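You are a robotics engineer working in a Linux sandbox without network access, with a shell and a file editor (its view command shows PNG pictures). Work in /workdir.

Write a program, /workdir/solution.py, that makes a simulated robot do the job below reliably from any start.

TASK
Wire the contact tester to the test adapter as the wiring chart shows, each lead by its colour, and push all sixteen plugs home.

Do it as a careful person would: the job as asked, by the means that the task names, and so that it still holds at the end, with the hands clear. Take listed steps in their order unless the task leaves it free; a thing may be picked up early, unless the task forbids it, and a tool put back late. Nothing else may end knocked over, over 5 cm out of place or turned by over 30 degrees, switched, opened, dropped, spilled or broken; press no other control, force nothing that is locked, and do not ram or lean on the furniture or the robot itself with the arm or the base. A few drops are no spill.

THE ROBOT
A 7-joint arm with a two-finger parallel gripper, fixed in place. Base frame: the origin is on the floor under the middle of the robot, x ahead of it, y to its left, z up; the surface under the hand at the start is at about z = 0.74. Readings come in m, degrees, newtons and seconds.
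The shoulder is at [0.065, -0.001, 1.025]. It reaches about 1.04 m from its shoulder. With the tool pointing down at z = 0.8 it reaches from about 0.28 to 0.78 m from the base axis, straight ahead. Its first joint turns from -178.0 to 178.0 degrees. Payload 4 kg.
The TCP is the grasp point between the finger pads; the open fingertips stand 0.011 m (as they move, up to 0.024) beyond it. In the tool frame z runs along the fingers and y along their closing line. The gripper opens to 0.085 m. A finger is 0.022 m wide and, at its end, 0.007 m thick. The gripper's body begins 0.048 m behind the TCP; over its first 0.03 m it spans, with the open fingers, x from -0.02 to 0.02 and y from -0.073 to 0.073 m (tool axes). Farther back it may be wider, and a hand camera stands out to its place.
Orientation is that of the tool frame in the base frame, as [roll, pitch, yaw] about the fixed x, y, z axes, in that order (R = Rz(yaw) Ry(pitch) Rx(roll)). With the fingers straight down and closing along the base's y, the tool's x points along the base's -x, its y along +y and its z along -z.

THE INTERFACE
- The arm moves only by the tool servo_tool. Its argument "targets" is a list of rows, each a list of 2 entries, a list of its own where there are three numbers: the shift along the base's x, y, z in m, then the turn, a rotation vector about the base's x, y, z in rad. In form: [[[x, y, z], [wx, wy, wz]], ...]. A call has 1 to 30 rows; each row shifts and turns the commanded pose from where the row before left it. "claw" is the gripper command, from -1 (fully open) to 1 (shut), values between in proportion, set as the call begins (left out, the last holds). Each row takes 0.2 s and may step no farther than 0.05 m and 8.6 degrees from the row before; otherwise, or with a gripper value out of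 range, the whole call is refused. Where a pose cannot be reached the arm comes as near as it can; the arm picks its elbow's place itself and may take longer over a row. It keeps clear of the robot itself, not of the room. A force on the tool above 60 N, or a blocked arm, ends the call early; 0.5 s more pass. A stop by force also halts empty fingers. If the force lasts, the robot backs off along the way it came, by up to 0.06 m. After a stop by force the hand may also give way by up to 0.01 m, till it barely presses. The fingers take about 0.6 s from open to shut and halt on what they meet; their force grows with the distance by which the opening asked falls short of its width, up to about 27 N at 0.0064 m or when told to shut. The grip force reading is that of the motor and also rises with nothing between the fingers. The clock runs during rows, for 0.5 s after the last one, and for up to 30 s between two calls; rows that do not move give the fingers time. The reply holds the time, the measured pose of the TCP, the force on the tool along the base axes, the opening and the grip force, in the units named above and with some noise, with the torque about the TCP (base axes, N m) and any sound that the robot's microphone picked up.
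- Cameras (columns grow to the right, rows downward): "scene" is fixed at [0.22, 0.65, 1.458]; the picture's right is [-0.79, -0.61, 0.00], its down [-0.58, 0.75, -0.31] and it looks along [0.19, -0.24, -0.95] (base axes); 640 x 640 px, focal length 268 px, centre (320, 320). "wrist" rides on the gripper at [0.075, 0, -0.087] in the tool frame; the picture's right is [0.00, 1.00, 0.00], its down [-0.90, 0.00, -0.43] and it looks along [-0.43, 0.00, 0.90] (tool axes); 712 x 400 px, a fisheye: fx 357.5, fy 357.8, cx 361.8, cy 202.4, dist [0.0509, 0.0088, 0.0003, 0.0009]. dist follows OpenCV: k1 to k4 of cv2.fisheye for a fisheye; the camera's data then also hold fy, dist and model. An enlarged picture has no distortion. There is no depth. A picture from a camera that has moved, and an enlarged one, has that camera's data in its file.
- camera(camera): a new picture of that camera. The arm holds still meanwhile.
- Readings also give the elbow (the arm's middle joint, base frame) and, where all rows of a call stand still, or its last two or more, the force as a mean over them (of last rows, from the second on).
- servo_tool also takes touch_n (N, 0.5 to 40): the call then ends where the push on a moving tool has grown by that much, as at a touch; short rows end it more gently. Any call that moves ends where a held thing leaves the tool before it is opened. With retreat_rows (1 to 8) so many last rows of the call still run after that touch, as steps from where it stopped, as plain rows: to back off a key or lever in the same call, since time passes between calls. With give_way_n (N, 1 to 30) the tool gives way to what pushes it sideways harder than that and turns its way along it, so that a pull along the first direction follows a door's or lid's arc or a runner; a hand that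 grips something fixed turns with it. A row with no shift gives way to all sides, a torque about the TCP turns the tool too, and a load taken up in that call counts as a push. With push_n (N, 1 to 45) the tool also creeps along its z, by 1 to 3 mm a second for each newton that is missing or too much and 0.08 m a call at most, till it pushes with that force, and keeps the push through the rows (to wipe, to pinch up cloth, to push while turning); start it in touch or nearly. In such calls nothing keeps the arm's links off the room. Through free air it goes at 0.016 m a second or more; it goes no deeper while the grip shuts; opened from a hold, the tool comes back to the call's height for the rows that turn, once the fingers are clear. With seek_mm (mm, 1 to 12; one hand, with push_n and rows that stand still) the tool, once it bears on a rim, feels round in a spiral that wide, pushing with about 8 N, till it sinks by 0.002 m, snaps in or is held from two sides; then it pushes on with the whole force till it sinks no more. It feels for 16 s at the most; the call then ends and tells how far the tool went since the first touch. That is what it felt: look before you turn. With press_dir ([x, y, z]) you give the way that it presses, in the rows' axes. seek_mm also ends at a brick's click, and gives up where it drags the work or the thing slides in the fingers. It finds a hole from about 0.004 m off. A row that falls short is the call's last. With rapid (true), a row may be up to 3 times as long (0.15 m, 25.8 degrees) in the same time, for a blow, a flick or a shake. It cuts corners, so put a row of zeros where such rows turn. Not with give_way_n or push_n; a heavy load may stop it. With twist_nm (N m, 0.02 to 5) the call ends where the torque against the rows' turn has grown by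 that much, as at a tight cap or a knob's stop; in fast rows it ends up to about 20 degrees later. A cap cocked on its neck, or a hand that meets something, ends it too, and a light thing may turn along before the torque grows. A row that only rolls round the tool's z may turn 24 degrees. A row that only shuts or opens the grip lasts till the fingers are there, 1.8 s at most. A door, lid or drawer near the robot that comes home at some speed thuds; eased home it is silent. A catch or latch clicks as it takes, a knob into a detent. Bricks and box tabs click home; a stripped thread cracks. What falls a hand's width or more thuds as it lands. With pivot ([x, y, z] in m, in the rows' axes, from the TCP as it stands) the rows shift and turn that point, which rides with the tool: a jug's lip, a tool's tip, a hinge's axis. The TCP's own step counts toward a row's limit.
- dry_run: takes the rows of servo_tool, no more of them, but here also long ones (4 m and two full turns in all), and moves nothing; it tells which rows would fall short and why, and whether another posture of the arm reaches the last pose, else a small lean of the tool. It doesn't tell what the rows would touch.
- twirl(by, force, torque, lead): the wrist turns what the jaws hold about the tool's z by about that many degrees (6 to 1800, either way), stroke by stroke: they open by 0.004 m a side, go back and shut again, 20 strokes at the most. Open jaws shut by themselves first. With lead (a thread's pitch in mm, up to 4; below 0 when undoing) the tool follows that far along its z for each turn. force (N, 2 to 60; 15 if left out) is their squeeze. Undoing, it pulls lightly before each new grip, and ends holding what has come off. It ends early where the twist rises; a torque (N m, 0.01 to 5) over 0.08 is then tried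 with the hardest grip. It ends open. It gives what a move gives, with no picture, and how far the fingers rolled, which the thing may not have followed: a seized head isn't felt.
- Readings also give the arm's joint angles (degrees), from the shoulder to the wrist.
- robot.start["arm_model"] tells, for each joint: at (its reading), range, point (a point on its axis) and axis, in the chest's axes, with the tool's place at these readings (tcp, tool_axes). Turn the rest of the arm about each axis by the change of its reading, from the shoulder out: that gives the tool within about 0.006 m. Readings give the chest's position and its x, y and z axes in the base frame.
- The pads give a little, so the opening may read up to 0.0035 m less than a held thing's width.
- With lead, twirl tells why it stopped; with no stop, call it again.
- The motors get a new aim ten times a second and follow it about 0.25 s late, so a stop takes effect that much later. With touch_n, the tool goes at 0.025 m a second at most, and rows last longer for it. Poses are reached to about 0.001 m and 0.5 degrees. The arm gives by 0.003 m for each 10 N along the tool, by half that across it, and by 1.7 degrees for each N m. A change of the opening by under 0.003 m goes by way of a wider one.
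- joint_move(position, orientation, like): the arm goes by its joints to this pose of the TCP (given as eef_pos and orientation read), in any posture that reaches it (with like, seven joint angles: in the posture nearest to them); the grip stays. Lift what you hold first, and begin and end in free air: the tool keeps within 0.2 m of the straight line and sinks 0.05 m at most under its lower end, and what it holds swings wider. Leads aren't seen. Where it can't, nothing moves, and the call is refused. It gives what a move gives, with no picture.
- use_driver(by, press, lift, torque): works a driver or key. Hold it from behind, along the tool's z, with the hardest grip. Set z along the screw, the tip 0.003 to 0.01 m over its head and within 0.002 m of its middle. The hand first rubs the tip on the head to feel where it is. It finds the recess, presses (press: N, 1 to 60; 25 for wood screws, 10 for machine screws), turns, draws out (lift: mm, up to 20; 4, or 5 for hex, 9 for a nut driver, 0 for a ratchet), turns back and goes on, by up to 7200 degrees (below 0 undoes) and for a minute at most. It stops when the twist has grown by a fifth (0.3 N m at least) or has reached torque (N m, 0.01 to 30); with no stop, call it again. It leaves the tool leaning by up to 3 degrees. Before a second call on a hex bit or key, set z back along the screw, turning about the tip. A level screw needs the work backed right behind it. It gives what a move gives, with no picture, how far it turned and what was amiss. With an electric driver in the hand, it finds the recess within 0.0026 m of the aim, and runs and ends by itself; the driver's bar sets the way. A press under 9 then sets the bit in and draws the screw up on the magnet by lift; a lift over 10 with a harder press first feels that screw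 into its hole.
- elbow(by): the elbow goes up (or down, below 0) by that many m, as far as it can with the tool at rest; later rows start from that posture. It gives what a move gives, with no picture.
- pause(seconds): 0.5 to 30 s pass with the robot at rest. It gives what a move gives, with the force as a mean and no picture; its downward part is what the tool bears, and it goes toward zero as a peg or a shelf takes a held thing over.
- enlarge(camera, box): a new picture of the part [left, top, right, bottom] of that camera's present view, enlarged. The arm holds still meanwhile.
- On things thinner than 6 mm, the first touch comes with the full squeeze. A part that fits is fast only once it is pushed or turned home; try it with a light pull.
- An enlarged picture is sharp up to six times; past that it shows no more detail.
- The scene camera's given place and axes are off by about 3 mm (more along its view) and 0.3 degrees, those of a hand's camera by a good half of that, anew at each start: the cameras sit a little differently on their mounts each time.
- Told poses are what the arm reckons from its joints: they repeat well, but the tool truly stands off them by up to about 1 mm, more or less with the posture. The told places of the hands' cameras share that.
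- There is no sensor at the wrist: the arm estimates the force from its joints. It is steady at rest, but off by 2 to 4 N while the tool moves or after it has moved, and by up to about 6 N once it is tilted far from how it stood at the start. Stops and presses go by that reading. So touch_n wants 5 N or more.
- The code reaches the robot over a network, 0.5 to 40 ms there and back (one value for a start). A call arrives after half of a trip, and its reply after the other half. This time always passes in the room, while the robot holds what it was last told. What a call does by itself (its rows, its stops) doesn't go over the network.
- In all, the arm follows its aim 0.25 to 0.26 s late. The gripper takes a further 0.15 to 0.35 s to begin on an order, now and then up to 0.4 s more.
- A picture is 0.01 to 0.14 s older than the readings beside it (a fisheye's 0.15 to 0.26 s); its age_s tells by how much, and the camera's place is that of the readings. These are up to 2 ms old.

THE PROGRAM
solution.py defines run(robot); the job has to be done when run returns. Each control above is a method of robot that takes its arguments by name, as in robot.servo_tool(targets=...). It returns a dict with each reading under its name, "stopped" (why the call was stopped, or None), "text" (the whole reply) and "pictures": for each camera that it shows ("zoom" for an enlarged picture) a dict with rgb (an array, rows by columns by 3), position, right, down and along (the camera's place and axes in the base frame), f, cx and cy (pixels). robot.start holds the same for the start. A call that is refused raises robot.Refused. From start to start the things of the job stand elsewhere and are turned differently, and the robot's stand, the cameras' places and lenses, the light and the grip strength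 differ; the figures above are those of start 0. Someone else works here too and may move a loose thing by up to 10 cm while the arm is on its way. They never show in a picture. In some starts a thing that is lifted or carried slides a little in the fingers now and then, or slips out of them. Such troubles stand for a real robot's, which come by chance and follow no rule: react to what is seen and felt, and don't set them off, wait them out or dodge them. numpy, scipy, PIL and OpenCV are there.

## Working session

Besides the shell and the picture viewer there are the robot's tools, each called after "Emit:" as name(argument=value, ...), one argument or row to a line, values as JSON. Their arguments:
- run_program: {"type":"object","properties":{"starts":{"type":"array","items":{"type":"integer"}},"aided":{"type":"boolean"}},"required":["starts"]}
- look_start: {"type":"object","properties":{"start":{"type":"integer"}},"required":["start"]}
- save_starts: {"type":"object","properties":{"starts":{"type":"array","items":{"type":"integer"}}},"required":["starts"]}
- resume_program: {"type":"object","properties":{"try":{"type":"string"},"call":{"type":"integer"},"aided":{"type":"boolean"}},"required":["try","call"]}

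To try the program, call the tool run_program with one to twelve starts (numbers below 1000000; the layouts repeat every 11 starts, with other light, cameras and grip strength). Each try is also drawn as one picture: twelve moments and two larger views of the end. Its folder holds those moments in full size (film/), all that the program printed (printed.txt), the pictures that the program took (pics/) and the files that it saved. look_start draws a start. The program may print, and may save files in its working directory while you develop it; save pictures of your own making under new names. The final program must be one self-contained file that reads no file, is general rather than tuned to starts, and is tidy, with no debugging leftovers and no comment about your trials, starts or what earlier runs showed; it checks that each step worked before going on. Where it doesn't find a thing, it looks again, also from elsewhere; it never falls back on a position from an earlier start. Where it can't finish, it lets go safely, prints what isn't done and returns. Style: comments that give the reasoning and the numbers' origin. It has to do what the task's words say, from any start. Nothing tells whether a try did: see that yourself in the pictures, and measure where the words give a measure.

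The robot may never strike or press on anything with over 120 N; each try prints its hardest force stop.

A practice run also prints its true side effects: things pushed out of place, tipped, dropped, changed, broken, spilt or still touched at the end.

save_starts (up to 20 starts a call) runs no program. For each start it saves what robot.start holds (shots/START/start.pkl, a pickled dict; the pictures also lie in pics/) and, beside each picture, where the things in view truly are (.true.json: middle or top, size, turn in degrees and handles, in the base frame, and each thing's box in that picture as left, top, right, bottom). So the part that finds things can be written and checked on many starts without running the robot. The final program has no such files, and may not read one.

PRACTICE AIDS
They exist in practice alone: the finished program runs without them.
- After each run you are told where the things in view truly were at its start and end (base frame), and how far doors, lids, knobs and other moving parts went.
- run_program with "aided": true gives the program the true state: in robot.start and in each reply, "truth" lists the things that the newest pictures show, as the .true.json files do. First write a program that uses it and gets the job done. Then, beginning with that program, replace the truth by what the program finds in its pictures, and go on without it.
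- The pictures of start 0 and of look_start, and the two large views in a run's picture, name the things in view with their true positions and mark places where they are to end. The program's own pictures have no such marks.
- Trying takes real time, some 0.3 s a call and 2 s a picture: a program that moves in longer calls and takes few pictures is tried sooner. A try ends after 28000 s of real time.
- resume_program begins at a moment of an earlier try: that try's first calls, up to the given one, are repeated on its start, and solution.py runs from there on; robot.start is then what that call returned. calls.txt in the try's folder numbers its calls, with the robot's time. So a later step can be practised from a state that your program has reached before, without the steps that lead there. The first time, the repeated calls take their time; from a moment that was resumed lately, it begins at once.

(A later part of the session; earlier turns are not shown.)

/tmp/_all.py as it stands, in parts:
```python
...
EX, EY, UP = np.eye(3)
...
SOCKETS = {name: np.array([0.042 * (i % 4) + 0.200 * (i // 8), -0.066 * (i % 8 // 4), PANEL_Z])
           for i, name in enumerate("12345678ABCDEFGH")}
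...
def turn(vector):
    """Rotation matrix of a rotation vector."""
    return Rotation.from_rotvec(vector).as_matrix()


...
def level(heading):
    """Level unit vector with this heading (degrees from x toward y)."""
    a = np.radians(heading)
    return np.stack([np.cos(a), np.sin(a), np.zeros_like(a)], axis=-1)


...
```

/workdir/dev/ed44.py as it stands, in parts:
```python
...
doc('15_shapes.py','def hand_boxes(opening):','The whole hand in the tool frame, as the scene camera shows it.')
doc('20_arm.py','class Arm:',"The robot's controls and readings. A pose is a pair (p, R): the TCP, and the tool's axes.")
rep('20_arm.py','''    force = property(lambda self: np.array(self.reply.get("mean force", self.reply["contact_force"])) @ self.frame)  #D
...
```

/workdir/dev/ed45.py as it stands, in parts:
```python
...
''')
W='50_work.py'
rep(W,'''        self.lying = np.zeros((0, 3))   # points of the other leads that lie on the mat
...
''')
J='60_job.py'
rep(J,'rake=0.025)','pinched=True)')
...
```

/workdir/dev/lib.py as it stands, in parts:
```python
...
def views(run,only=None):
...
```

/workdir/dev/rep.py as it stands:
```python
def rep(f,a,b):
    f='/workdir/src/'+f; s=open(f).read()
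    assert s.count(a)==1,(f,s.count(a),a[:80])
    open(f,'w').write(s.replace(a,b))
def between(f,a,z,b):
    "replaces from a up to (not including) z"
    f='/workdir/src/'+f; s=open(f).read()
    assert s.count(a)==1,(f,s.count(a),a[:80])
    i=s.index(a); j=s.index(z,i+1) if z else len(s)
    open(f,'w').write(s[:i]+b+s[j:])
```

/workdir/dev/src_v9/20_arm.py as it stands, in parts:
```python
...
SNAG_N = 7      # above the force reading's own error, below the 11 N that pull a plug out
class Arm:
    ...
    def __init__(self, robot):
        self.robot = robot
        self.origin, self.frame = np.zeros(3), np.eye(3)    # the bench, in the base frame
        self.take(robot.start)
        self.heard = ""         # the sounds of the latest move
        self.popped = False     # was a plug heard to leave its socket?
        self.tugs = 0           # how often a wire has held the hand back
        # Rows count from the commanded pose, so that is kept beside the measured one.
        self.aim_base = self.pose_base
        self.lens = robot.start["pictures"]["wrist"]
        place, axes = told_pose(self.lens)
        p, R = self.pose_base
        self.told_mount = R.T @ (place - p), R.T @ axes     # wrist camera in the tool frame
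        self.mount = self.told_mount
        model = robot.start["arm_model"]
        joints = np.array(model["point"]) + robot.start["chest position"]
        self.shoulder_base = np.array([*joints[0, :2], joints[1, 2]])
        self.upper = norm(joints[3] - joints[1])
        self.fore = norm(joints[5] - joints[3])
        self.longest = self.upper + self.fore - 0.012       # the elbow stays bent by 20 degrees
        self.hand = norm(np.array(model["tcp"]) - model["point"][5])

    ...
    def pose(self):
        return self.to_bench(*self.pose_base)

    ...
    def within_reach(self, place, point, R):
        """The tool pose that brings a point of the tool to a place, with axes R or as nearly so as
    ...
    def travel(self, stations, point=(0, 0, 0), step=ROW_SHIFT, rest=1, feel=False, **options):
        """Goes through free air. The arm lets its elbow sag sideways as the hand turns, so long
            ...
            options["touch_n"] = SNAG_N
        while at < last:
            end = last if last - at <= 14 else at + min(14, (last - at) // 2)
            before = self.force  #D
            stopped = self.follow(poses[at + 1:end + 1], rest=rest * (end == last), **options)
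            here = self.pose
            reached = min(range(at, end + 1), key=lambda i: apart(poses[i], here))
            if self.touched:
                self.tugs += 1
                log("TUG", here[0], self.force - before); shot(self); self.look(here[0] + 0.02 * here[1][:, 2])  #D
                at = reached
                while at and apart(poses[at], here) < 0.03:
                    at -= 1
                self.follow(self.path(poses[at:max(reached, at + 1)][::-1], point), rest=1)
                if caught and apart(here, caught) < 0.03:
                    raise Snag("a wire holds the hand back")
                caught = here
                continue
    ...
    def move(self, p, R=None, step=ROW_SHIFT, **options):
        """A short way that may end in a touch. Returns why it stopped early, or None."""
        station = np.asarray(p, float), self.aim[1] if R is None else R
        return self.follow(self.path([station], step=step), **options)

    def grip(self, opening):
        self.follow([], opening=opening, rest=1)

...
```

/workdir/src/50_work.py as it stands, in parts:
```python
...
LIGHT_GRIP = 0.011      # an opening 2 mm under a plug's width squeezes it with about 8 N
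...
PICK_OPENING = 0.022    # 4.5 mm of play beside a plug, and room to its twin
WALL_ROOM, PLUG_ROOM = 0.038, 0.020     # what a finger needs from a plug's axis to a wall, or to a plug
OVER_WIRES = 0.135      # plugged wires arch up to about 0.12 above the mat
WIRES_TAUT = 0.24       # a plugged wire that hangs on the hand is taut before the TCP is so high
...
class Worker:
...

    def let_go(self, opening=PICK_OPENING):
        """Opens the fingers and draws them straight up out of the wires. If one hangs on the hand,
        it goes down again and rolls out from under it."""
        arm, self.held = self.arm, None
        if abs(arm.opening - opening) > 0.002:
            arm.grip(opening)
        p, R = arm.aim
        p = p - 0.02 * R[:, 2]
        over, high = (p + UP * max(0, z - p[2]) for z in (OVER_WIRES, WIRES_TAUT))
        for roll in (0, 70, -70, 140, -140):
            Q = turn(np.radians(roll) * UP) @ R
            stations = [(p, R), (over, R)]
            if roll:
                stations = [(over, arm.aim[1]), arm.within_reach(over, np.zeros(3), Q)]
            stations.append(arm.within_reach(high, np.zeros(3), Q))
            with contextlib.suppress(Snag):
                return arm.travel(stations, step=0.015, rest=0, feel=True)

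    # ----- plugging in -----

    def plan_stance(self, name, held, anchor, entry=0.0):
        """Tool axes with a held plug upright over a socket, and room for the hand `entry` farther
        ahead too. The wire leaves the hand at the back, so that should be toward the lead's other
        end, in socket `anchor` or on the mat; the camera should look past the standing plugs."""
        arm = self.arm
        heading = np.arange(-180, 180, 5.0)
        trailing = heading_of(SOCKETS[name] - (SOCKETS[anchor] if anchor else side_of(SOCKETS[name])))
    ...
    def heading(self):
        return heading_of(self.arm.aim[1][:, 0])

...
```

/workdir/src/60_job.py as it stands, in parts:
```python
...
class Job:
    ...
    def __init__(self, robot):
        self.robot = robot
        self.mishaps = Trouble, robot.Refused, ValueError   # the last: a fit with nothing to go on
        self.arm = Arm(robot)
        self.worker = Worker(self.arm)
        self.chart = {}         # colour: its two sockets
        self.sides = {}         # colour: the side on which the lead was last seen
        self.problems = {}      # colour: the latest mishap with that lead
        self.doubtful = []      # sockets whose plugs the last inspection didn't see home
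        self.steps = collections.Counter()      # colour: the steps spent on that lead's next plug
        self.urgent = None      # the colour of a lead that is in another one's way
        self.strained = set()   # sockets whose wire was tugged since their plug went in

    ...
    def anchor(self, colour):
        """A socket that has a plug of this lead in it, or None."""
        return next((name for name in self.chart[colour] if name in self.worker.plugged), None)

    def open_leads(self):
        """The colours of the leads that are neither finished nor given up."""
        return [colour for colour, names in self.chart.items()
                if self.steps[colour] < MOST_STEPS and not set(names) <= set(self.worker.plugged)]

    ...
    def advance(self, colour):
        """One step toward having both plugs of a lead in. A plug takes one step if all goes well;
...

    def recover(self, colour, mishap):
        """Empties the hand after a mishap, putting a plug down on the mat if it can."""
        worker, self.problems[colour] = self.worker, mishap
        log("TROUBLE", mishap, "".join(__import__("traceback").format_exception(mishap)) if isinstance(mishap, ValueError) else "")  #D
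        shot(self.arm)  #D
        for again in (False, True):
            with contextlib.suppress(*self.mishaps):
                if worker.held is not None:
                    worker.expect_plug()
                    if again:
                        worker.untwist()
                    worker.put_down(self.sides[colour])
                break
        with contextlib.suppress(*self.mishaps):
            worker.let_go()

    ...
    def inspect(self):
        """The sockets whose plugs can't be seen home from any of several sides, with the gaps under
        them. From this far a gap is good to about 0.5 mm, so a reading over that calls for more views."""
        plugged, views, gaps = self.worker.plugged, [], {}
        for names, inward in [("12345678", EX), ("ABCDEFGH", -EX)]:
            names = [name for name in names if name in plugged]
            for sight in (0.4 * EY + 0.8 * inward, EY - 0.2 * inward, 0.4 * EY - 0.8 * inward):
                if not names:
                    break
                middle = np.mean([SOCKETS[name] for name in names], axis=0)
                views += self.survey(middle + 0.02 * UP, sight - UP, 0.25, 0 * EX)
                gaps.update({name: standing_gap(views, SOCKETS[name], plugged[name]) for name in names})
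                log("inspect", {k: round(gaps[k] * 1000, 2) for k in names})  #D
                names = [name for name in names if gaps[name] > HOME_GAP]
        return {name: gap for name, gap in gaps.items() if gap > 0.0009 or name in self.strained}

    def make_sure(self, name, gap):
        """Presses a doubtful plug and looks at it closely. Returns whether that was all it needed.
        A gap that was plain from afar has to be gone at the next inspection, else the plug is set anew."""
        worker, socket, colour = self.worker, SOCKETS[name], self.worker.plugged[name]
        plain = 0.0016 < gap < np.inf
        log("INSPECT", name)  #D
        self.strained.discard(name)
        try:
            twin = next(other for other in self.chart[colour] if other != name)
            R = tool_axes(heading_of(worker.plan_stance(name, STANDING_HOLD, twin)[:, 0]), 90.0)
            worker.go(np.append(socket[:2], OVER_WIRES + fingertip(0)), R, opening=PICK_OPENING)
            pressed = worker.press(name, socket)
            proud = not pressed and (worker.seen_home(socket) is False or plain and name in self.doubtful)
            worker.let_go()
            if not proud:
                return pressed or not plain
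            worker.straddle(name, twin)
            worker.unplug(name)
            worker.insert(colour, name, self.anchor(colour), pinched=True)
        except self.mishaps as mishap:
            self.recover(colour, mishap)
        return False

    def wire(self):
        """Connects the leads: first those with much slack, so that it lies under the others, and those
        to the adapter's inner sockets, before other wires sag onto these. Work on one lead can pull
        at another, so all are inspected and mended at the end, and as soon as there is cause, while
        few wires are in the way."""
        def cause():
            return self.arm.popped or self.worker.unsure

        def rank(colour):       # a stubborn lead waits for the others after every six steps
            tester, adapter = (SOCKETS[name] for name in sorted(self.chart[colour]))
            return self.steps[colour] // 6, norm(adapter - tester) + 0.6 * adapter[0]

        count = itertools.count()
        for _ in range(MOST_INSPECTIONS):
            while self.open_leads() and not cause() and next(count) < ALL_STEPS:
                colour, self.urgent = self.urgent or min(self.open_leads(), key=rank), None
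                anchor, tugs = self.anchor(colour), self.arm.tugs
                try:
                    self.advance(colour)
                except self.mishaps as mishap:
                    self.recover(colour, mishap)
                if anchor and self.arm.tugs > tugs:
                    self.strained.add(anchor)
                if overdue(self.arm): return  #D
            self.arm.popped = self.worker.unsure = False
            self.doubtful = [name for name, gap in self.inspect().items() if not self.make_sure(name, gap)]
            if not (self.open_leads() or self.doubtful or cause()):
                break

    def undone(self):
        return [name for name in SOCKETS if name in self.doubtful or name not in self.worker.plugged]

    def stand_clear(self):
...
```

View /workdir/pics/b.png

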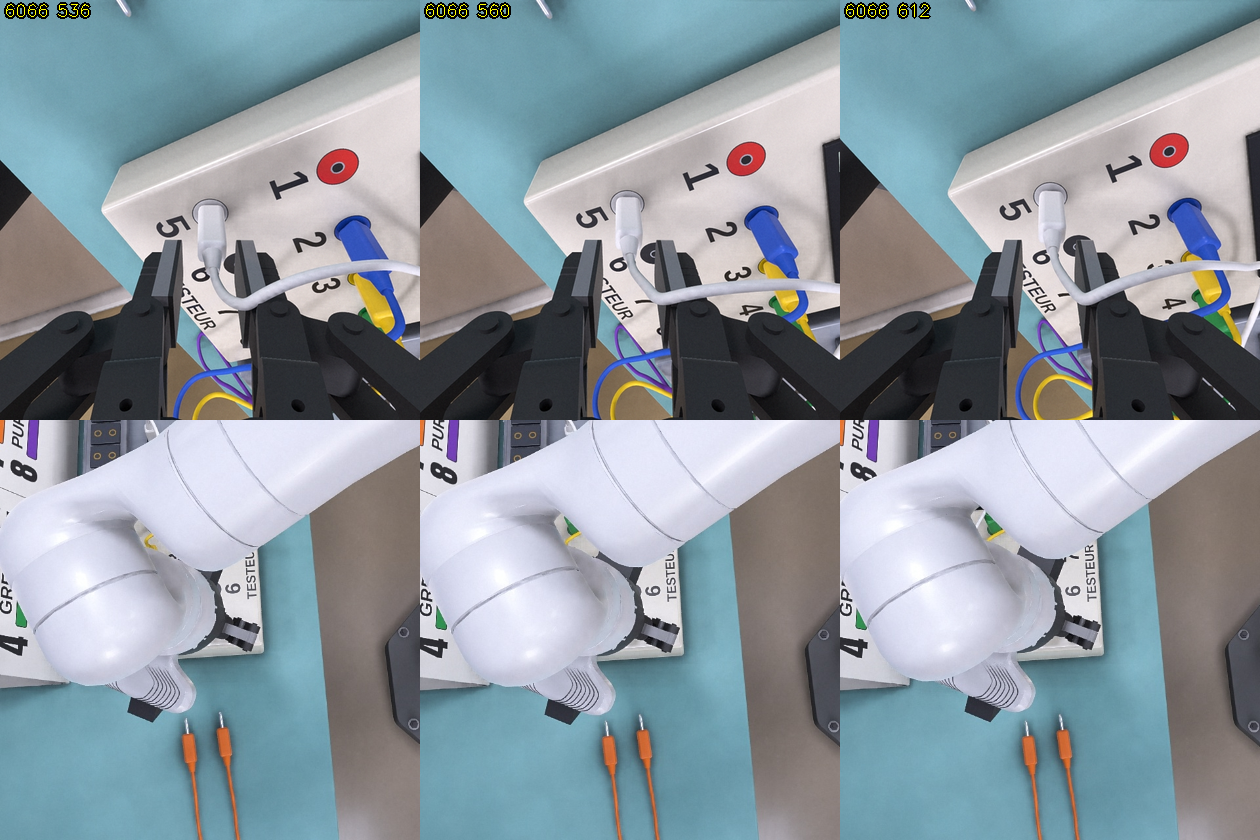

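```bash
cd /workdir; cp -r src dev/src_v10; grep -n "PANEL_Z =\|^SOCKETS\|BODY_HALF\b.*=\|TAIL_END.*=\|def fingertip" -A2 src/1*.py | head -40; cat > dev/ed46.py <<'E'
from rep import *
rep('20_arm.py','''        self.tugs = 0           # how often a wire has held the hand back
''','''        self.tugs = []          # the places at which a wire has held the hand back
''')
rep('20_arm.py','''                self.tugs += 1
''','''                self.tugs.append(here[0])
''')
between('50_work.py','''    def let_go(self''','''    # ----- plugging in''','''    def let_go(self, opening=PICK_OPENING):
        """Opens the fingers and draws them straight up out of the wires. If one hangs on the hand,
        it goes down till that is slack, makes itself narrow, and rolls and slips out from under it."""
        arm, self.held = self.arm, None
        if abs(arm.opening - opening) > 0.002:
            arm.grip(opening)
        p, R = arm.aim
        p = p - 0.02 * R[:, 2]
        over, high = (p + UP * max(0, z - p[2]) for z in (OVER_WIRES, WIRES_TAUT))
        for roll, slip in [(0, 0), (70, -0.02), (-70, 0.02), (140, 0.02), (-140, -0.02)]:
            Q = turn(np.radians(roll) * UP) @ R
            stations = [(p, R), (over, R)]
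            if roll:
                over[2] = np.clip(arm.tugs[-1][2] - 0.01, OVER_BODIES, over[2])
                arm.move(over, step=0.015, touch_n=SNAG_N)
                arm.grip(LIGHT_GRIP if arm.pose[0][2] > OVER_BODIES - 0.002 else opening)
                stations = [arm.within_reach(place, np.zeros(3), Q)
                            for place in (over, over + slip * Q[:, 0] + 0.015 * UP)]
            stations.append(arm.within_reach(high, np.zeros(3), Q))
            with contextlib.suppress(Snag):
                return arm.travel(stations, step=0.015, rest=0, feel=True)

''')
rep('50_work.py','''OVER_WIRES = 0.135 ''','''OVER_BODIES = 0.102     # with the TCP so high, the fingertips clear the standing plugs' bodies
OVER_WIRES = 0.135 ''')
between('60_job.py','''    def recover(self''','''    def recover(self'''[:0] or '''        """Empties the hand after''','''    @contextlib.contextmanager
    def handling(self, colour):
        """For work on one lead: gets over a mishap, and notes if the lead was tugged meanwhile."""
        tugs = len(self.arm.tugs)
        try:
            yield
        except self.mishaps as mishap:
            self.recover(colour, mishap)
        if len(self.arm.tugs) > tugs:
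            self.strained |= set(self.chart[colour]) & set(self.worker.plugged)

    def recover(self, colour, mishap):
''')
rep('60_job.py','''        return {name: gap for name, gap in gaps.items() if gap > 0.0009 or name in self.strained}
''','''        strained, self.strained = self.strained, set()
        return {name: gap for name, gap in gaps.items() if gap > 0.0009 or name in strained}
''')
rep('60_job.py','''        """The sockets whose plugs can't be seen home from any of several sides, with the gaps under
        them. From this far a gap is good to about 0.5 mm, so a reading over that calls for more views."""''',
'''        """The sockets whose plugs were strained or can't be seen home from any of several sides, with the
        gaps under them. From this far a gap is good to about 0.5 mm, so more calls for more views."""''')
rep('60_job.py','''        self.strained.discard(name)
        try:
            twin''','''        with self.handling(colour):
            twin''')
rep('60_job.py','''pinched=True)
        except self.mishaps as mishap:
            self.recover(colour, mishap)
''','''pinched=True)
''')
between('60_job.py','''                anchor, tugs = self.anchor(colour), self.arm.tugs''','''                if overdue''','''                with self.handling(colour):
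                    self.advance(colour)
''')
rep('60_job.py','''self.open_leads() or self.doubtful or cause()''','''self.open_leads() or self.doubtful or self.strained or cause()''')
rep('60_job.py','''        return [name for name in SOCKETS if name in self.doubtful or name not in self.worker.plugged]
''','''        done = set(self.worker.plugged) - set(self.doubtful) - self.strained
        return [name for name in SOCKETS if name not in done]
''')
rep('60_job.py','''# sockets whose wire was tugged since their plug went in''','''# sockets whose wire was tugged since the last inspection''')
E
cd dev; python3 ed46.py && ./mk.sh dev/e0.py; grep -n "tugs" ../src/*.py; python3 final.py; python3 lint.py
```

```text
src/10_base.py:30:PANEL_Z = 0.050                     # top of both boxes
src/10_base.py-31-RING_R = 0.0095                     # coloured ring round a socket
src/10_base.py:32:SOCKETS = {name: np.array([0.042 * (i % 4) + 0.200 * (i // 8), -0.066 * (i % 8 // 4), PANEL_Z])
src/10_base.py-33-           for i, name in enumerate("12345678ABCDEFGH")}
src/10_base.py-34-PANEL_MIDDLE = np.mean(list(SOCKETS.values()), axis=0)
--
src/15_shapes.py:4:BODY_HALF, BODY_SIDE, BODY_ROUND = 0.016, 0.0065, 0.003     # a plug's 32 x 13 x 13 mm body
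src/15_shapes.py:5:PIN_END, TAIL_END = 0.034, -0.026   # along its axis, from the middle of the body
src/15_shapes.py-6-PIN_LENGTH = PIN_END - BODY_HALF
src/15_shapes.py-7-MAT = (-0.42, -0.20, -1.0, 0.75, 0.31, 0.0)
--
src/15_shapes.py:21:def fingertip(opening):
src/15_shapes.py-22-    """How far the fingertips stand beyond the TCP: they swing on 57 mm links."""
src/15_shapes.py-23-    return 0.024 - 0.057 + np.sqrt(0.057 ** 2 - (opening / 2 - 0.006) ** 2)
../src/20_arm.py:18:        self.tugs = []          # the places at which a wire has held the hand back
../src/20_arm.py:184:                self.tugs.append(here[0])
../src/50_work.py:500:                over[2] = np.clip(arm.tugs[-1][2] - 0.01, OVER_BODIES, over[2])
../src/60_job.py:182:        tugs = len(self.arm.tugs)
../src/60_job.py:187:        if len(self.arm.tugs) > tugs:
blank before 882     def fit(axis):
```

```bash
cd /workdir; cat > dev/ed47.py <<'E'
from rep import *
rep('20_arm.py','''        self.tugs = []          # the places at which a wire has held the hand back
''','''        self.tugs = 0           # how often a wire has held the hand back
''')
rep('20_arm.py','''                self.tugs.append(here[0])
''','''                self.tugs += 1
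''')
rep('60_job.py','tugs = len(self.arm.tugs)','tugs = self.arm.tugs')
rep('60_job.py','len(self.arm.tugs) > tugs','self.arm.tugs > tugs')
rep('50_work.py','''OVER_BODIES = 0.102     # with the TCP so high, the fingertips clear the standing plugs' bodies
''','')
between('50_work.py','''    def let_go(self''','''    # ----- plugging in''','''    def let_go(self, opening=PICK_OPENING):
        """Opens the fingers and draws them straight up out of the wires. If one hangs on a pad or on
        a knuckle, the hand goes down till that is slack, and slips and rolls out from under it."""
        arm, self.held = self.arm, None
        if abs(arm.opening - opening) > 0.002:
            arm.grip(opening)
        p, R = arm.aim
        p = p - 0.02 * R[:, 2]
        over, high = (p + UP * max(0, z - p[2]) for z in (OVER_WIRES, WIRES_TAUT))
        stations = [(p, R), (over, R)]
        for roll in (0, -70, 70, -140, 140):
            Q = turn(np.radians(roll) * UP) @ R
            if roll:
                q, P = arm.aim
                beside = over + 0.02 * np.sign(roll) * level(self.heading())
                stations = [(beside - UP * max(0, over[2] - q[2]), P), (beside, P),
                            arm.within_reach(beside, np.zeros(3), Q)]
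            stations.append(arm.within_reach(high, np.zeros(3), Q))
            with contextlib.suppress(Snag):
                return arm.travel(stations, step=0.015, rest=0, feel=True)

''')
E
cd dev; python3 ed47.py && ./mk.sh dev/e0.py; python3 final.py; python3 lint.py; sed -n 175,262p ../src/60_job.py
```

```text
blank before 882     def fit(axis):
        worker.insert(colour, name, anchor)
        worker.misses.clear()
        self.steps[colour] = 0

    @contextlib.contextmanager
    def handling(self, colour):
        """For work on one lead: gets over a mishap, and notes if the lead was tugged meanwhile."""
        tugs = self.arm.tugs
        try:
            yield
        except self.mishaps as mishap:
            self.recover(colour, mishap)
        if self.arm.tugs > tugs:
            self.strained |= set(self.chart[colour]) & set(self.worker.plugged)

    def recover(self, colour, mishap):
        """Empties the hand after a mishap, putting a plug down on the mat if it can."""
        worker, self.problems[colour] = self.worker, mishap
        log("TROUBLE", mishap, "".join(__import__("traceback").format_exception(mishap)) if isinstance(mishap, ValueError) else "")  #D
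        shot(self.arm)  #D
        for again in (False, True):
            with contextlib.suppress(*self.mishaps):
                if worker.held is not None:
                    worker.expect_plug()
                    if again:
                        worker.untwist()
                    worker.put_down(self.sides[colour])
                break
        with contextlib.suppress(*self.mishaps):
            worker.let_go()

    # ----- all of them -----

    def inspect(self):
        """The sockets whose plugs were strained or can't be seen home from any of several sides, with the
        gaps under them. From this far a gap is good to about 0.5 mm, so more calls for more views."""
        plugged, views, gaps = self.worker.plugged, [], {}
        for names, inward in [("12345678", EX), ("ABCDEFGH", -EX)]:
            names = [name for name in names if name in plugged]
            for sight in (0.4 * EY + 0.8 * inward, EY - 0.2 * inward, 0.4 * EY - 0.8 * inward):
                if not names:
                    break
                middle = np.mean([SOCKETS[name] for name in names], axis=0)
                views += self.survey(middle + 0.02 * UP, sight - UP, 0.25, 0 * EX)
                gaps.update({name: standing_gap(views, SOCKETS[name], plugged[name]) for name in names})
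                log("inspect", {k: round(gaps[k] * 1000, 2) for k in names})  #D
                names = [name for name in names if gaps[name] > HOME_GAP]
        strained, self.strained = self.strained, set()
        return {name: gap for name, gap in gaps.items() if gap > 0.0009 or name in strained}

    def make_sure(self, name, gap):
        """Presses a doubtful plug and looks at it closely. Returns whether that was all it needed.
        A gap that was plain from afar has to be gone at the next inspection, else the plug is set anew."""
        worker, socket, colour = self.worker, SOCKETS[name], self.worker.plugged[name]
        plain = 0.0016 < gap < np.inf
        log("INSPECT", name)  #D
        with self.handling(colour):
            twin = next(other for other in self.chart[colour] if other != name)
            R = tool_axes(heading_of(worker.plan_stance(name, STANDING_HOLD, twin)[:, 0]), 90.0)
            worker.go(np.append(socket[:2], OVER_WIRES + fingertip(0)), R, opening=PICK_OPENING)
            pressed = worker.press(name, socket)
            proud = not pressed and (worker.seen_home(socket) is False or plain and name in self.doubtful)
            worker.let_go()
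            if not proud:
                return pressed or not plain
            worker.straddle(name, twin)
            worker.unplug(name)
            worker.insert(colour, name, self.anchor(colour), pinched=True)
        return False

    def wire(self):
        """Connects the leads: first those with much slack, so that it lies under the others, and those
        to the adapter's inner sockets, before other wires sag onto these. Work on one lead can pull
        at another, so all are inspected and mended at the end, and as soon as there is cause, while
        few wires are in the way."""
        def cause():
            return self.arm.popped or self.worker.unsure

        def rank(colour):       # a stubborn lead waits for the others after every six steps
            tester, adapter = (SOCKETS[name] for name in sorted(self.chart[colour]))
            return self.steps[colour] // 6, norm(adapter - tester) + 0.6 * adapter[0]

        count = itertools.count()
        for _ in range(MOST_INSPECTIONS):
            while self.open_leads() and not cause() and next(count) < ALL_STEPS:
                colour, self.urgent = self.urgent or min(self.open_leads(), key=rank), None
                with self.handling(colour):
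                    self.advance(colour)
```

Emit:
run_program(
  starts=[20000,20001,20002,20003,20004,20005,20006,20007,20008,20009,20010,20011],
  aided=true,
)

```text
start 20000: the program ran to its end; ended at 1945 s after 813 calls; force stops 0; side effects: none; picture: runs/041_start20000/film.png
truly, at the start (base frame, m): red test lead middle [0.674, 0.025, 0.743]; red test plug middle [0.57, 0.093, 0.746], turned 141.0 degrees; red test plug middle [0.597, 0.122, 0.746], turned 133.0 degrees; blue test lead middle [0.217, 0.637, 0.743]; blue test plug middle [0.267, 0.524, 0.746], turned 125.0 degrees; blue test plug middle [0.301, 0.546, 0.746], turned 122.0 degrees; yellow test lead middle [0.842, 0.17, 0.743]; yellow test plug middle [0.74, 0.241, 0.746], turned 148.0 degrees; yellow test plug middle [0.768, 0.269, 0.746], turned 134.0 degrees; green test lead middle [0.06, 0.534, 0.743]; green test plug middle [0.124, 0.427, 0.746], turned 136.0 degrees; green test plug middle [0.155, 0.453, 0.746], turned 126.0 degrees; white test lead middle [0.276, 0.714, 0.743]; white test plug middle [0.335, 0.605, 0.746], turned 134.0 degrees; white test plug middle [0.367, 0.63, 0.746], turned 124.0 degrees; black test lead middle [0.594, -0.035, 0.743]
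truly, at the end (base frame, m): red test lead middle [0.416, 0.324, 0.862]; red test plug middle [0.323, 0.434, 0.802], turned 35.0 degrees; red test plug middle [0.524, 0.233, 0.802], turned -76.0 degrees; blue test lead middle [0.38, 0.294, 0.829]; blue test plug middle [0.448, 0.216, 0.802], turned -156.0 degrees; blue test plug middle [0.353, 0.404, 0.803], turned 0.0 degrees; yellow test lead middle [0.398, 0.287, 0.808]; yellow test plug middle [0.464, 0.292, 0.802], turned -51.0 degrees; yellow test plug middle [0.382, 0.374, 0.802], turned -46.0 degrees; green test lead middle [0.451, 0.228, 0.836]; green test plug middle [0.507, 0.156, 0.802], turned 115.0 degrees; green test plug middle [0.412, 0.344, 0.802], turned -25.0 degrees; white test lead middle [0.39, 0.357, 0.828]; white test plug middle [0.276, 0.387, 0.802], turned -23.0 degrees; white test plug middle [0.494, 0.262, 0.802], turned 59.0 degrees; black test lead middle [0.366, 0.255, 0.827]
All sixteen plugs are home.

start 20001: the program ran to its end; ended at 1871 s after 796 calls; force stops 0; side effects: none; picture: runs/041_start20001/film.png
truly, at the start (base frame, m): red test lead middle [0.602, 0.007, 0.743]; red test plug middle [0.513, 0.095, 0.746], turned 133.0 degrees; red test plug middle [0.549, 0.115, 0.746], turned 122.0 degrees; blue test lead middle [0.123, 0.595, 0.743]; blue test plug middle [0.208, 0.505, 0.746], turned 144.0 degrees; blue test plug middle [0.232, 0.537, 0.746], turned 142.0 degrees; yellow test lead middle [0.708, 0.103, 0.743]; yellow test plug middle [0.635, 0.203, 0.746], turned 127.0 degrees; yellow test plug middle [0.671, 0.221, 0.746], turned 116.0 degrees; green test lead middle [0.021, 0.488, 0.743]; green test plug middle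 [0.104, 0.396, 0.746], turned 147.0 degrees; green test plug middle [0.128, 0.427, 0.746], turned 137.0 degrees; white test lead middle [0.148, 0.664, 0.743]; white test plug middle [0.257, 0.605, 0.746], turned 167.0 degrees; white test plug middle [0.27, 0.643, 0.746], turned 157.0 degrees; black test lead middle [0.527, -0.031, 0.743]
truly, at the end (base frame, m): red test lead middle [0.341, 0.322, 0.851]; red test plug middle [0.252, 0.434, 0.802], turned 36.0 degrees; red test plug middle [0.453, 0.233, 0.802], turned -75.0 degrees; blue test lead middle [0.307, 0.292, 0.834]; blue test plug middle [0.377, 0.216, 0.802], turned -141.0 degrees; blue test plug middle [0.282, 0.404, 0.802], turned -10.0 degrees; yellow test lead middle [0.319, 0.283, 0.825]; yellow test plug middle [0.394, 0.292, 0.802], turned -55.0 degrees; yellow test plug middle [0.312, 0.374, 0.802], turned -45.0 degrees; green test lead middle [0.34, 0.226, 0.833]; green test plug middle [0.342, 0.344, 0.802], turned -24.0 degrees; green test plug middle [0.436, 0.156, 0.802], turned -65.0 degrees; white test lead middle [0.319, 0.356, 0.828]; white test plug middle [0.206, 0.387, 0.802], turned -19.0 degrees; white test plug middle [0.424, 0.262, 0.802], turned 59.0 degrees; black test lead middle [0.301, 0.25, 0.822]
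All sixteen plugs are home.

start 20002: the program ran to its end; ended at 2012 s after 815 calls; force stops 0; side effects: none; picture: runs/041_start20002/film.png
truly, at the start (base frame, m): red test lead middle [0.772, 0.053, 0.744]; red test plug middle [0.659, 0.092, 0.746], turned 148.0 degrees; red test plug middle [0.672, 0.131, 0.746], turned 163.0 degrees; blue test lead middle [0.243, 0.679, 0.743]; blue test plug middle [0.293, 0.566, 0.746], turned 124.0 degrees; blue test plug middle [0.326, 0.588, 0.746], turned 122.0 degrees; yellow test lead middle [0.819, 0.161, 0.743]; yellow test plug middle [0.734, 0.251, 0.746], turned 135.0 degrees; yellow test plug middle [0.767, 0.273, 0.746], turned 123.0 degrees; green test lead middle [0.114, 0.592, 0.743]; green test plug middle [0.149, 0.473, 0.746], turned 122.0 degrees; green test plug middle [0.185, 0.49, 0.746], turned 112.0 degrees; white test lead middle [0.3, 0.762, 0.743]; white test plug middle [0.356, 0.652, 0.746], turned 132.0 degrees; white test plug middle [0.388, 0.675, 0.746], turned 122.0 degrees; black test lead middle [0.638, -0.025, 0.743]
truly, at the end (base frame, m): red test lead middle [0.442, 0.352, 0.861]; red test plug middle [0.358, 0.469, 0.802], turned 35.0 degrees; red test plug middle [0.559, 0.268, 0.802], turned 10.0 degrees; blue test lead middle [0.386, 0.319, 0.826]; blue test plug middle [0.388, 0.439, 0.802], turned -10.0 degrees; blue test plug middle [0.483, 0.251, 0.802], turned 24.0 degrees; yellow test lead middle [0.424, 0.319, 0.828]; yellow test plug middle [0.5, 0.328, 0.802], turned -46.0 degrees; yellow test plug middle [0.418, 0.41, 0.802], turned -45.0 degrees; green test lead middle [0.488, 0.261, 0.836]; green test plug middle [0.542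, 0.192, 0.802], turned 115.0 degrees; green test plug middle [0.448, 0.38, 0.802], turned -25.0 degrees; white test lead middle [0.426, 0.391, 0.834]; white test plug middle [0.312, 0.422, 0.802], turned -35.0 degrees; white test plug middle [0.529, 0.298, 0.802], turned 59.0 degrees; black test lead middle [0.415, 0.285, 0.849]
All sixteen plugs are home.

start 20003: the program ran to its end; ended at 2975 s after 1429 calls; force stops 0; side effects: none; picture: runs/041_start20003/film.png
truly, at the start (base frame, m): red test lead middle [0.772, 0.045, 0.743]; red test plug middle [0.685, 0.132, 0.746], turned -167.0 degrees; red test plug middle [0.715, 0.156, 0.746], turned -171.0 degrees; blue test lead middle [0.258, 0.66, 0.743]; blue test plug middle [0.344, 0.572, 0.746], turned 145.0 degrees; blue test plug middle [0.368, 0.604, 0.746], turned 143.0 degrees; yellow test lead middle [0.965, 0.219, 0.743]; yellow test plug middle [0.864, 0.29, 0.746], turned 147.0 degrees; yellow test plug middle [0.892, 0.319, 0.746], turned 133.0 degrees; green test lead middle [0.163, 0.491, 0.742]; green test plug middle [0.265, 0.421, 0.746], turned -136.0 degrees; green test plug middle [0.282, 0.457, 0.746], turned -149.0 degrees; white test lead middle [0.362, 0.731, 0.743]; white test plug middle [0.457, 0.651, 0.746], turned 156.0 degrees; white test plug middle [0.477, 0.686, 0.746], turned 146.0 degrees; black test lead middle [0.736, 0.006, 0.743]
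truly, at the end (base frame, m): red test lead middle [0.543, 0.379, 0.837]; red test plug middle [0.429, 0.469, 0.802], turned 128.0 degrees; red test plug middle [0.63, 0.268, 0.802], turned -101.0 degrees; blue test lead middle [0.459, 0.315, 0.814]; blue test plug middle [0.459, 0.439, 0.802], turned -13.0 degrees; blue test plug middle [0.554, 0.251, 0.802], turned 28.0 degrees; yellow test lead middle [0.486, 0.321, 0.824]; yellow test plug middle [0.57, 0.328, 0.802], turned -47.0 degrees; yellow test plug middle [0.488, 0.409, 0.802], turned -38.0 degrees; green test lead middle [0.515, 0.26, 0.832]; green test plug middle [0.518, 0.38, 0.802], turned -24.0 degrees; green test plug middle [0.613, 0.192, 0.802], turned -65.0 degrees; white test lead middle [0.495, 0.398, 0.832]; white test plug middle [0.383, 0.422, 0.802], turned -76.0 degrees; white test plug middle [0.6, 0.298, 0.802], turned 26.0 degrees; black test lead middle [0.483, 0.285, 0.826]
Not done: sockets 5, B

start 20004: the program ran to its end; ended at 1887 s after 804 calls; force stops 0; side effects: none; picture: runs/041_start20004/film.png
truly, at the start (base frame, m): red test lead middle [0.88, 0.028, 0.744]; red test plug middle [0.76, 0.057, 0.746], turned 83.0 degrees; red test plug middle [0.774, 0.092, 0.746], turned 89.0 degrees; blue test lead middle [0.352, 0.604, 0.743]; blue test plug middle [0.419, 0.499, 0.746], turned 129.0 degrees; blue test plug middle [0.449, 0.526, 0.746], turned 128.0 degrees; yellow test lead middle [0.935, 0.117, 0.743]; yellow test plug middle [0.854, 0.207, 0.746], turned -140.0 degrees; yellow test plug middle [0.885, 0.233, 0.746], turned 158.0 degrees; green test lead middle [0.2, 0.456, 0.742]; green test plug middle [0.302, 0.386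, 0.746], turned -147.0 degrees; green test plug middle [0.319, 0.423, 0.746], turned -155.0 degrees; white test lead middle [0.344, 0.688, 0.743]; white test plug middle [0.436, 0.604, 0.746], turned 145.0 degrees; white test plug middle [0.457, 0.638, 0.746], turned 147.0 degrees; black test lead middle [0.77, -0.071, 0.743]
truly, at the end (base frame, m): red test lead middle [0.56, 0.311, 0.859]; red test plug middle [0.665, 0.233, 0.802], turned -45.0 degrees; red test plug middle [0.464, 0.434, 0.802], turned 130.0 degrees; blue test lead middle [0.567, 0.342, 0.823]; blue test plug middle [0.494, 0.404, 0.802], turned -89.0 degrees; blue test plug middle [0.589, 0.216, 0.802], turned 24.0 degrees; yellow test lead middle [0.532, 0.285, 0.815]; yellow test plug middle [0.606, 0.292, 0.802], turned -51.0 degrees; yellow test plug middle [0.524, 0.374, 0.802], turned -46.0 degrees; green test lead middle [0.551, 0.228, 0.83]; green test plug middle [0.554, 0.344, 0.802], turned -64.0 degrees; green test plug middle [0.648, 0.156, 0.802], turned -65.0 degrees; white test lead middle [0.541, 0.371, 0.835]; white test plug middle [0.418, 0.387, 0.802], turned -70.0 degrees; white test plug middle [0.636, 0.262, 0.802], turned 25.0 degrees; black test lead middle [0.502, 0.237, 0.852]
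All sixteen plugs are home.

start 20005: the program ran to its end; ended at 1943 s after 818 calls; force stops 0; side effects: none; picture: runs/041_start20005/film.png
truly, at the start (base frame, m): red test lead middle [0.697, -0.047, 0.743]; red test plug middle [0.588, 0.011, 0.746], turned 143.0 degrees; red test plug middle [0.611, 0.044, 0.746], turned 129.0 degrees; blue test lead middle [0.218, 0.55, 0.743]; blue test plug middle [0.27, 0.437, 0.746], turned 126.0 degrees; blue test plug middle [0.303, 0.46, 0.746], turned 123.0 degrees; yellow test lead middle [0.771, 0.026, 0.743]; yellow test plug middle [0.7, 0.126, 0.746], turned 119.0 degrees; yellow test plug middle [0.732, 0.143, 0.746], turned 114.0 degrees; green test lead middle [0.096, 0.421, 0.743]; green test plug middle [0.165, 0.318, 0.746], turned 139.0 degrees; green test plug middle [0.194, 0.345, 0.746], turned 129.0 degrees; white test lead middle [0.243, 0.627, 0.743]; white test plug middle [0.319, 0.529, 0.746], turned 143.0 degrees; white test plug middle [0.347, 0.559, 0.746], turned 133.0 degrees; black test lead middle [0.607, -0.1, 0.743]
truly, at the end (base frame, m): red test lead middle [0.412, 0.252, 0.849]; red test plug middle [0.323, 0.363, 0.802], turned 40.0 degrees; red test plug middle [0.524, 0.162, 0.802], turned -80.0 degrees; blue test lead middle [0.376, 0.22, 0.833]; blue test plug middle [0.448, 0.145, 0.802], turned -146.0 degrees; blue test plug middle [0.353, 0.333, 0.802], turned -15.0 degrees; yellow test lead middle [0.391, 0.207, 0.827]; yellow test plug middle [0.465, 0.221, 0.802], turned -50.0 degrees; yellow test plug middle [0.382, 0.303, 0.802], turned -45.0 degrees; green test lead middle [0.407, 0.155, 0.832]; green test plug middle [0.412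, 0.274, 0.802], turned -25.0 degrees; green test plug middle [0.507, 0.085, 0.802], turned -65.0 degrees; white test lead middle [0.389, 0.284, 0.827]; white test plug middle [0.276, 0.316, 0.802], turned -21.0 degrees; white test plug middle [0.494, 0.192, 0.802], turned 68.0 degrees; black test lead middle [0.369, 0.184, 0.827]
All sixteen plugs are home.

start 20006: the program ran to its end; ended at 1920 s after 812 calls; force stops 0; side effects: none; picture: runs/041_start20006/film.png
truly, at the start (base frame, m): red test lead middle [0.818, -0.028, 0.743]; red test plug middle [0.715, 0.042, 0.746], turned 140.0 degrees; red test plug middle [0.743, 0.071, 0.746], turned 132.0 degrees; blue test lead middle [0.323, 0.58, 0.743]; blue test plug middle [0.377, 0.469, 0.746], turned 127.0 degrees; blue test plug middle [0.41, 0.492, 0.746], turned 124.0 degrees; yellow test lead middle [0.911, 0.066, 0.743]; yellow test plug middle [0.818, 0.148, 0.746], turned 141.0 degrees; yellow test plug middle [0.849, 0.174, 0.746], turned 127.0 degrees; green test lead middle [0.164, 0.432, 0.743]; green test plug middle [0.258, 0.351, 0.746], turned 164.0 degrees; green test plug middle [0.279, 0.386, 0.746], turned 147.0 degrees; white test lead middle [0.387, 0.675, 0.743]; white test plug middle [0.442, 0.564, 0.746], turned 132.0 degrees; white test plug middle [0.475, 0.587, 0.746], turned 122.0 degrees; black test lead middle [0.696, -0.094, 0.743]
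truly, at the end (base frame, m): red test lead middle [0.497, 0.271, 0.846]; red test plug middle [0.63, 0.197, 0.802], turned -56.0 degrees; red test plug middle [0.429, 0.398, 0.802], turned -150.0 degrees; blue test lead middle [0.475, 0.256, 0.832]; blue test plug middle [0.554, 0.18, 0.802], turned -155.0 degrees; blue test plug middle [0.459, 0.368, 0.802], turned -10.0 degrees; yellow test lead middle [0.494, 0.245, 0.828]; yellow test plug middle [0.571, 0.257, 0.802], turned -46.0 degrees; yellow test plug middle [0.489, 0.339, 0.802], turned -45.0 degrees; green test lead middle [0.564, 0.228, 0.835]; green test plug middle [0.613, 0.121, 0.802], turned -65.0 degrees; green test plug middle [0.518, 0.309, 0.802], turned -25.0 degrees; white test lead middle [0.507, 0.329, 0.834]; white test plug middle [0.382, 0.351, 0.802], turned -66.0 degrees; white test plug middle [0.6, 0.227, 0.802], turned 59.0 degrees; black test lead middle [0.489, 0.221, 0.847]
All sixteen plugs are home.

start 20007: the program ran to its end; ended at 1879 s after 799 calls; force stops 0; side effects: none; picture: runs/041_start20007/film.png
truly, at the start (base frame, m): red test lead middle [0.667, -0.017, 0.743]; red test plug middle [0.562, 0.05, 0.746], turned 142.0 degrees; red test plug middle [0.589, 0.079, 0.746], turned 133.0 degrees; blue test lead middle [0.157, 0.568, 0.743]; blue test plug middle [0.239, 0.475, 0.746], turned 142.0 degrees; blue test plug middle [0.264, 0.506, 0.746], turned 140.0 degrees; yellow test lead middle [0.772, 0.101, 0.743]; yellow test plug middle [0.685, 0.19, 0.746], turned 137.0 degrees; yellow test plug middle [0.718, 0.213, 0.746], turned 123.0 degrees; green test lead middle [0.012, 0.478, 0.743]; green test plug middle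 [0.081, 0.374, 0.746], turned 139.0 degrees; green test plug middle [0.11, 0.402, 0.746], turned 129.0 degrees; white test lead middle [0.206, 0.653, 0.743]; white test plug middle [0.286, 0.557, 0.746], turned 145.0 degrees; white test plug middle [0.312, 0.588, 0.746], turned 135.0 degrees; black test lead middle [0.544, -0.091, 0.743]
truly, at the end (base frame, m): red test lead middle [0.38, 0.287, 0.859]; red test plug middle [0.288, 0.398, 0.802], turned 128.0 degrees; red test plug middle [0.489, 0.197, 0.802], turned -80.0 degrees; blue test lead middle [0.338, 0.253, 0.838]; blue test plug middle [0.412, 0.18, 0.802], turned -126.0 degrees; blue test plug middle [0.317, 0.368, 0.802], turned -10.0 degrees; yellow test lead middle [0.354, 0.252, 0.825]; yellow test plug middle [0.429, 0.257, 0.802], turned -55.0 degrees; yellow test plug middle [0.347, 0.339, 0.802], turned -45.0 degrees; green test lead middle [0.417, 0.191, 0.835]; green test plug middle [0.472, 0.121, 0.802], turned 115.0 degrees; green test plug middle [0.377, 0.309, 0.802], turned -25.0 degrees; white test lead middle [0.355, 0.322, 0.828]; white test plug middle [0.241, 0.351, 0.802], turned -22.0 degrees; white test plug middle [0.459, 0.227, 0.802], turned 59.0 degrees; black test lead middle [0.331, 0.224, 0.822]
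All sixteen plugs are home.

start 20008: the program ran to its end; ended at 1932 s after 826 calls; force stops 0; side effects: none; picture: runs/041_start20008/film.png
truly, at the start (base frame, m): red test lead middle [0.738, 0.087, 0.743]; red test plug middle [0.639, 0.161, 0.746], turned -54.0 degrees; red test plug middle [0.666, 0.188, 0.746], turned 137.0 degrees; blue test lead middle [0.253, 0.738, 0.743]; blue test plug middle [0.302, 0.627, 0.746], turned 62.0 degrees; blue test plug middle [0.338, 0.646, 0.746], turned 54.0 degrees; yellow test lead middle [0.874, 0.239, 0.743]; yellow test plug middle [0.759, 0.285, 0.746], turned 161.0 degrees; yellow test plug middle [0.779, 0.319, 0.746], turned 147.0 degrees; green test lead middle [0.128, 0.634, 0.743]; green test plug middle [0.172, 0.518, 0.746], turned 126.0 degrees; green test plug middle [0.207, 0.539, 0.746], turned 116.0 degrees; white test lead middle [0.26, 0.76, 0.745]; white test plug middle [0.371, 0.702, 0.746], turned 9.0 degrees; white test plug middle [0.381, 0.74, 0.746], turned 47.0 degrees; black test lead middle [0.705, 0.069, 0.743]
truly, at the end (base frame, m): red test lead middle [0.44, 0.425, 0.848]; red test plug middle [0.559, 0.339, 0.802], turned 100.0 degrees; red test plug middle [0.358, 0.54, 0.802], turned -140.0 degrees; blue test lead middle [0.382, 0.392, 0.841]; blue test plug middle [0.388, 0.51, 0.802], turned -44.0 degrees; blue test plug middle [0.483, 0.322, 0.802], turned -65.0 degrees; yellow test lead middle [0.418, 0.383, 0.837]; yellow test plug middle [0.5, 0.398, 0.802], turned -46.0 degrees; yellow test plug middle [0.418, 0.48, 0.802], turned -45.0 degrees; green test lead middle [0.504, 0.371, 0.831]; green test plug middle [0.542,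 0.262, 0.802], turned -65.0 degrees; green test plug middle [0.448, 0.45, 0.802], turned -25.0 degrees; white test lead middle [0.431, 0.456, 0.826]; white test plug middle [0.312, 0.493, 0.802], turned 19.0 degrees; white test plug middle [0.529, 0.369, 0.802], turned 59.0 degrees; black test lead middle [0.408, 0.352, 0.849]
All sixteen plugs are home.

start 20009: the program ran to its end; ended at 2678 s after 1249 calls; force stops 1, the hardest at 60 N; side effects: none; picture: runs/041_start20009/film.png
truly, at the start (base frame, m): red test lead middle [0.668, 0.055, 0.743]; red test plug middle [0.558, 0.115, 0.746], turned 151.0 degrees; red test plug middle [0.587, 0.146, 0.746], turned 147.0 degrees; blue test lead middle [0.162, 0.629, 0.743]; blue test plug middle [0.249, 0.541, 0.746], turned 146.0 degrees; blue test plug middle [0.273, 0.574, 0.746], turned 144.0 degrees; yellow test lead middle [0.827, 0.231, 0.743]; yellow test plug middle [0.704, 0.245, 0.746], turned 176.0 degrees; yellow test plug middle [0.715, 0.284, 0.746], turned 162.0 degrees; green test lead middle [0.007, 0.512, 0.743]; green test plug middle [0.101, 0.431, 0.746], turned 174.0 degrees; green test plug middle [0.122, 0.465, 0.746], turned 156.0 degrees; white test lead middle [0.216, 0.717, 0.743]; white test plug middle [0.289, 0.617, 0.746], turned 142.0 degrees; white test plug middle [0.317, 0.645, 0.746], turned 132.0 degrees; black test lead middle [0.564, -0.055, 0.742]
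truly, at the end (base frame, m): red test lead middle [0.379, 0.354, 0.857]; red test plug middle [0.288, 0.469, 0.802], turned 37.0 degrees; red test plug middle [0.489, 0.268, 0.802], turned -80.0 degrees; blue test lead middle [0.319, 0.315, 0.814]; blue test plug middle [0.317, 0.439, 0.802], turned -7.0 degrees; blue test plug middle [0.412, 0.251, 0.802], turned 20.0 degrees; yellow test lead middle [0.356, 0.316, 0.825]; yellow test plug middle [0.429, 0.327, 0.802], turned -56.0 degrees; yellow test plug middle [0.347, 0.409, 0.802], turned -45.0 degrees; green test lead middle [0.41, 0.262, 0.836]; green test plug middle [0.472, 0.192, 0.802], turned 114.0 degrees; green test plug middle [0.377, 0.38, 0.802], turned -25.0 degrees; white test lead middle [0.317, 0.342, 0.82]; white test plug middle [0.241, 0.422, 0.802], turned -40.0 degrees; white test plug middle [0.459, 0.298, 0.802], turned 149.0 degrees; black test lead middle [0.339, 0.28, 0.818]
All sixteen plugs are home.

start 20010: the program ran to its end; ended at 1911 s after 797 calls; force stops 0; side effects: none; picture: runs/041_start20010/film.png
truly, at the start (base frame, m): red test lead middle [0.719, -0.014, 0.744]; red test plug middle [0.652, 0.09, 0.746], turned -164.0 degrees; red test plug middle [0.689, 0.107, 0.746], turned 155.0 degrees; blue test lead middle [0.273, 0.61, 0.743]; blue test plug middle [0.343, 0.508, 0.746], turned 136.0 degrees; blue test plug middle [0.372, 0.536, 0.746], turned 133.0 degrees; yellow test lead middle [0.88, 0.135, 0.743]; yellow test plug middle [0.797, 0.227, 0.746], turned 134.0 degrees; yellow test plug middle [0.831, 0.249, 0.746], turned 120.0 degrees; green test lead middle [0.136, 0.559, 0.743]; green test plug middle [0.189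, 0.447, 0.746], turned 130.0 degrees; green test plug middle [0.222, 0.47, 0.746], turned 120.0 degrees; white test lead middle [0.342, 0.727, 0.743]; white test plug middle [0.382, 0.61, 0.746], turned 124.0 degrees; white test plug middle [0.417, 0.629, 0.746], turned 114.0 degrees; black test lead middle [0.699, -0.077, 0.744]
truly, at the end (base frame, m): red test lead middle [0.467, 0.307, 0.864]; red test plug middle [0.595, 0.233, 0.802], turned -80.0 degrees; red test plug middle [0.394, 0.434, 0.802], turned -140.0 degrees; blue test lead middle [0.44, 0.292, 0.844]; blue test plug middle [0.518, 0.216, 0.802], turned -156.0 degrees; blue test plug middle [0.424, 0.404, 0.802], turned -10.0 degrees; yellow test lead middle [0.452, 0.278, 0.836]; yellow test plug middle [0.535, 0.292, 0.802], turned -50.0 degrees; yellow test plug middle [0.453, 0.374, 0.802], turned -45.0 degrees; green test lead middle [0.526, 0.229, 0.837]; green test plug middle [0.578, 0.156, 0.802], turned 115.0 degrees; green test plug middle [0.483, 0.344, 0.802], turned -25.0 degrees; white test lead middle [0.459, 0.356, 0.83]; white test plug middle [0.347, 0.387, 0.802], turned -36.0 degrees; white test plug middle [0.565, 0.262, 0.802], turned 59.0 degrees; black test lead middle [0.426, 0.249, 0.821]
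All sixteen plugs are home.

start 20011: the program ran to its end; ended at 1894 s after 788 calls; force stops 0; side effects: none; picture: runs/041_start20011/film.png
truly, at the start (base frame, m): red test lead middle [0.674, 0.025, 0.743]; red test plug middle [0.57, 0.093, 0.746], turned 141.0 degrees; red test plug middle [0.597, 0.122, 0.746], turned 133.0 degrees; blue test lead middle [0.217, 0.637, 0.743]; blue test plug middle [0.267, 0.524, 0.746], turned 125.0 degrees; blue test plug middle [0.301, 0.546, 0.746], turned 122.0 degrees; yellow test lead middle [0.842, 0.17, 0.743]; yellow test plug middle [0.74, 0.241, 0.746], turned 148.0 degrees; green test lead middle [0.06, 0.534, 0.743]; green test plug middle [0.124, 0.427, 0.746], turned 136.0 degrees; green test plug middle [0.155, 0.453, 0.746], turned 126.0 degrees; white test lead middle [0.276, 0.714, 0.743]; white test plug middle [0.335, 0.605, 0.746], turned 134.0 degrees; white test plug middle [0.367, 0.63, 0.746], turned 124.0 degrees; black test lead middle [0.594, -0.035, 0.743]; black test plug middle [0.491, 0.033, 0.746], turned 143.0 degrees
truly, at the end (base frame, m): red test lead middle [0.416, 0.324, 0.864]; red test plug middle [0.323, 0.434, 0.802], turned 35.0 degrees; red test plug middle [0.524, 0.233, 0.802], turned -75.0 degrees; blue test lead middle [0.379, 0.291, 0.832]; blue test plug middle [0.448, 0.216, 0.802], turned -155.0 degrees; blue test plug middle [0.353, 0.404, 0.802], turned 1.0 degrees; yellow test lead middle [0.398, 0.287, 0.809]; yellow test plug middle [0.464, 0.292, 0.802], turned -46.0 degrees; yellow test plug middle [0.382, 0.374, 0.802], turned -46.0 degrees; green test lead middle [0.453, 0.229, 0.836]; green test plug middle [0.507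, 0.156, 0.802], turned 115.0 degrees; green test plug middle [0.412, 0.344, 0.802], turned -24.0 degrees; white test lead middle [0.388, 0.356, 0.819]; white test plug middle [0.276, 0.387, 0.802], turned -40.0 degrees; white test plug middle [0.494, 0.262, 0.802], turned 59.0 degrees; black test lead middle [0.372, 0.251, 0.831]
All sixteen plugs are home.
```

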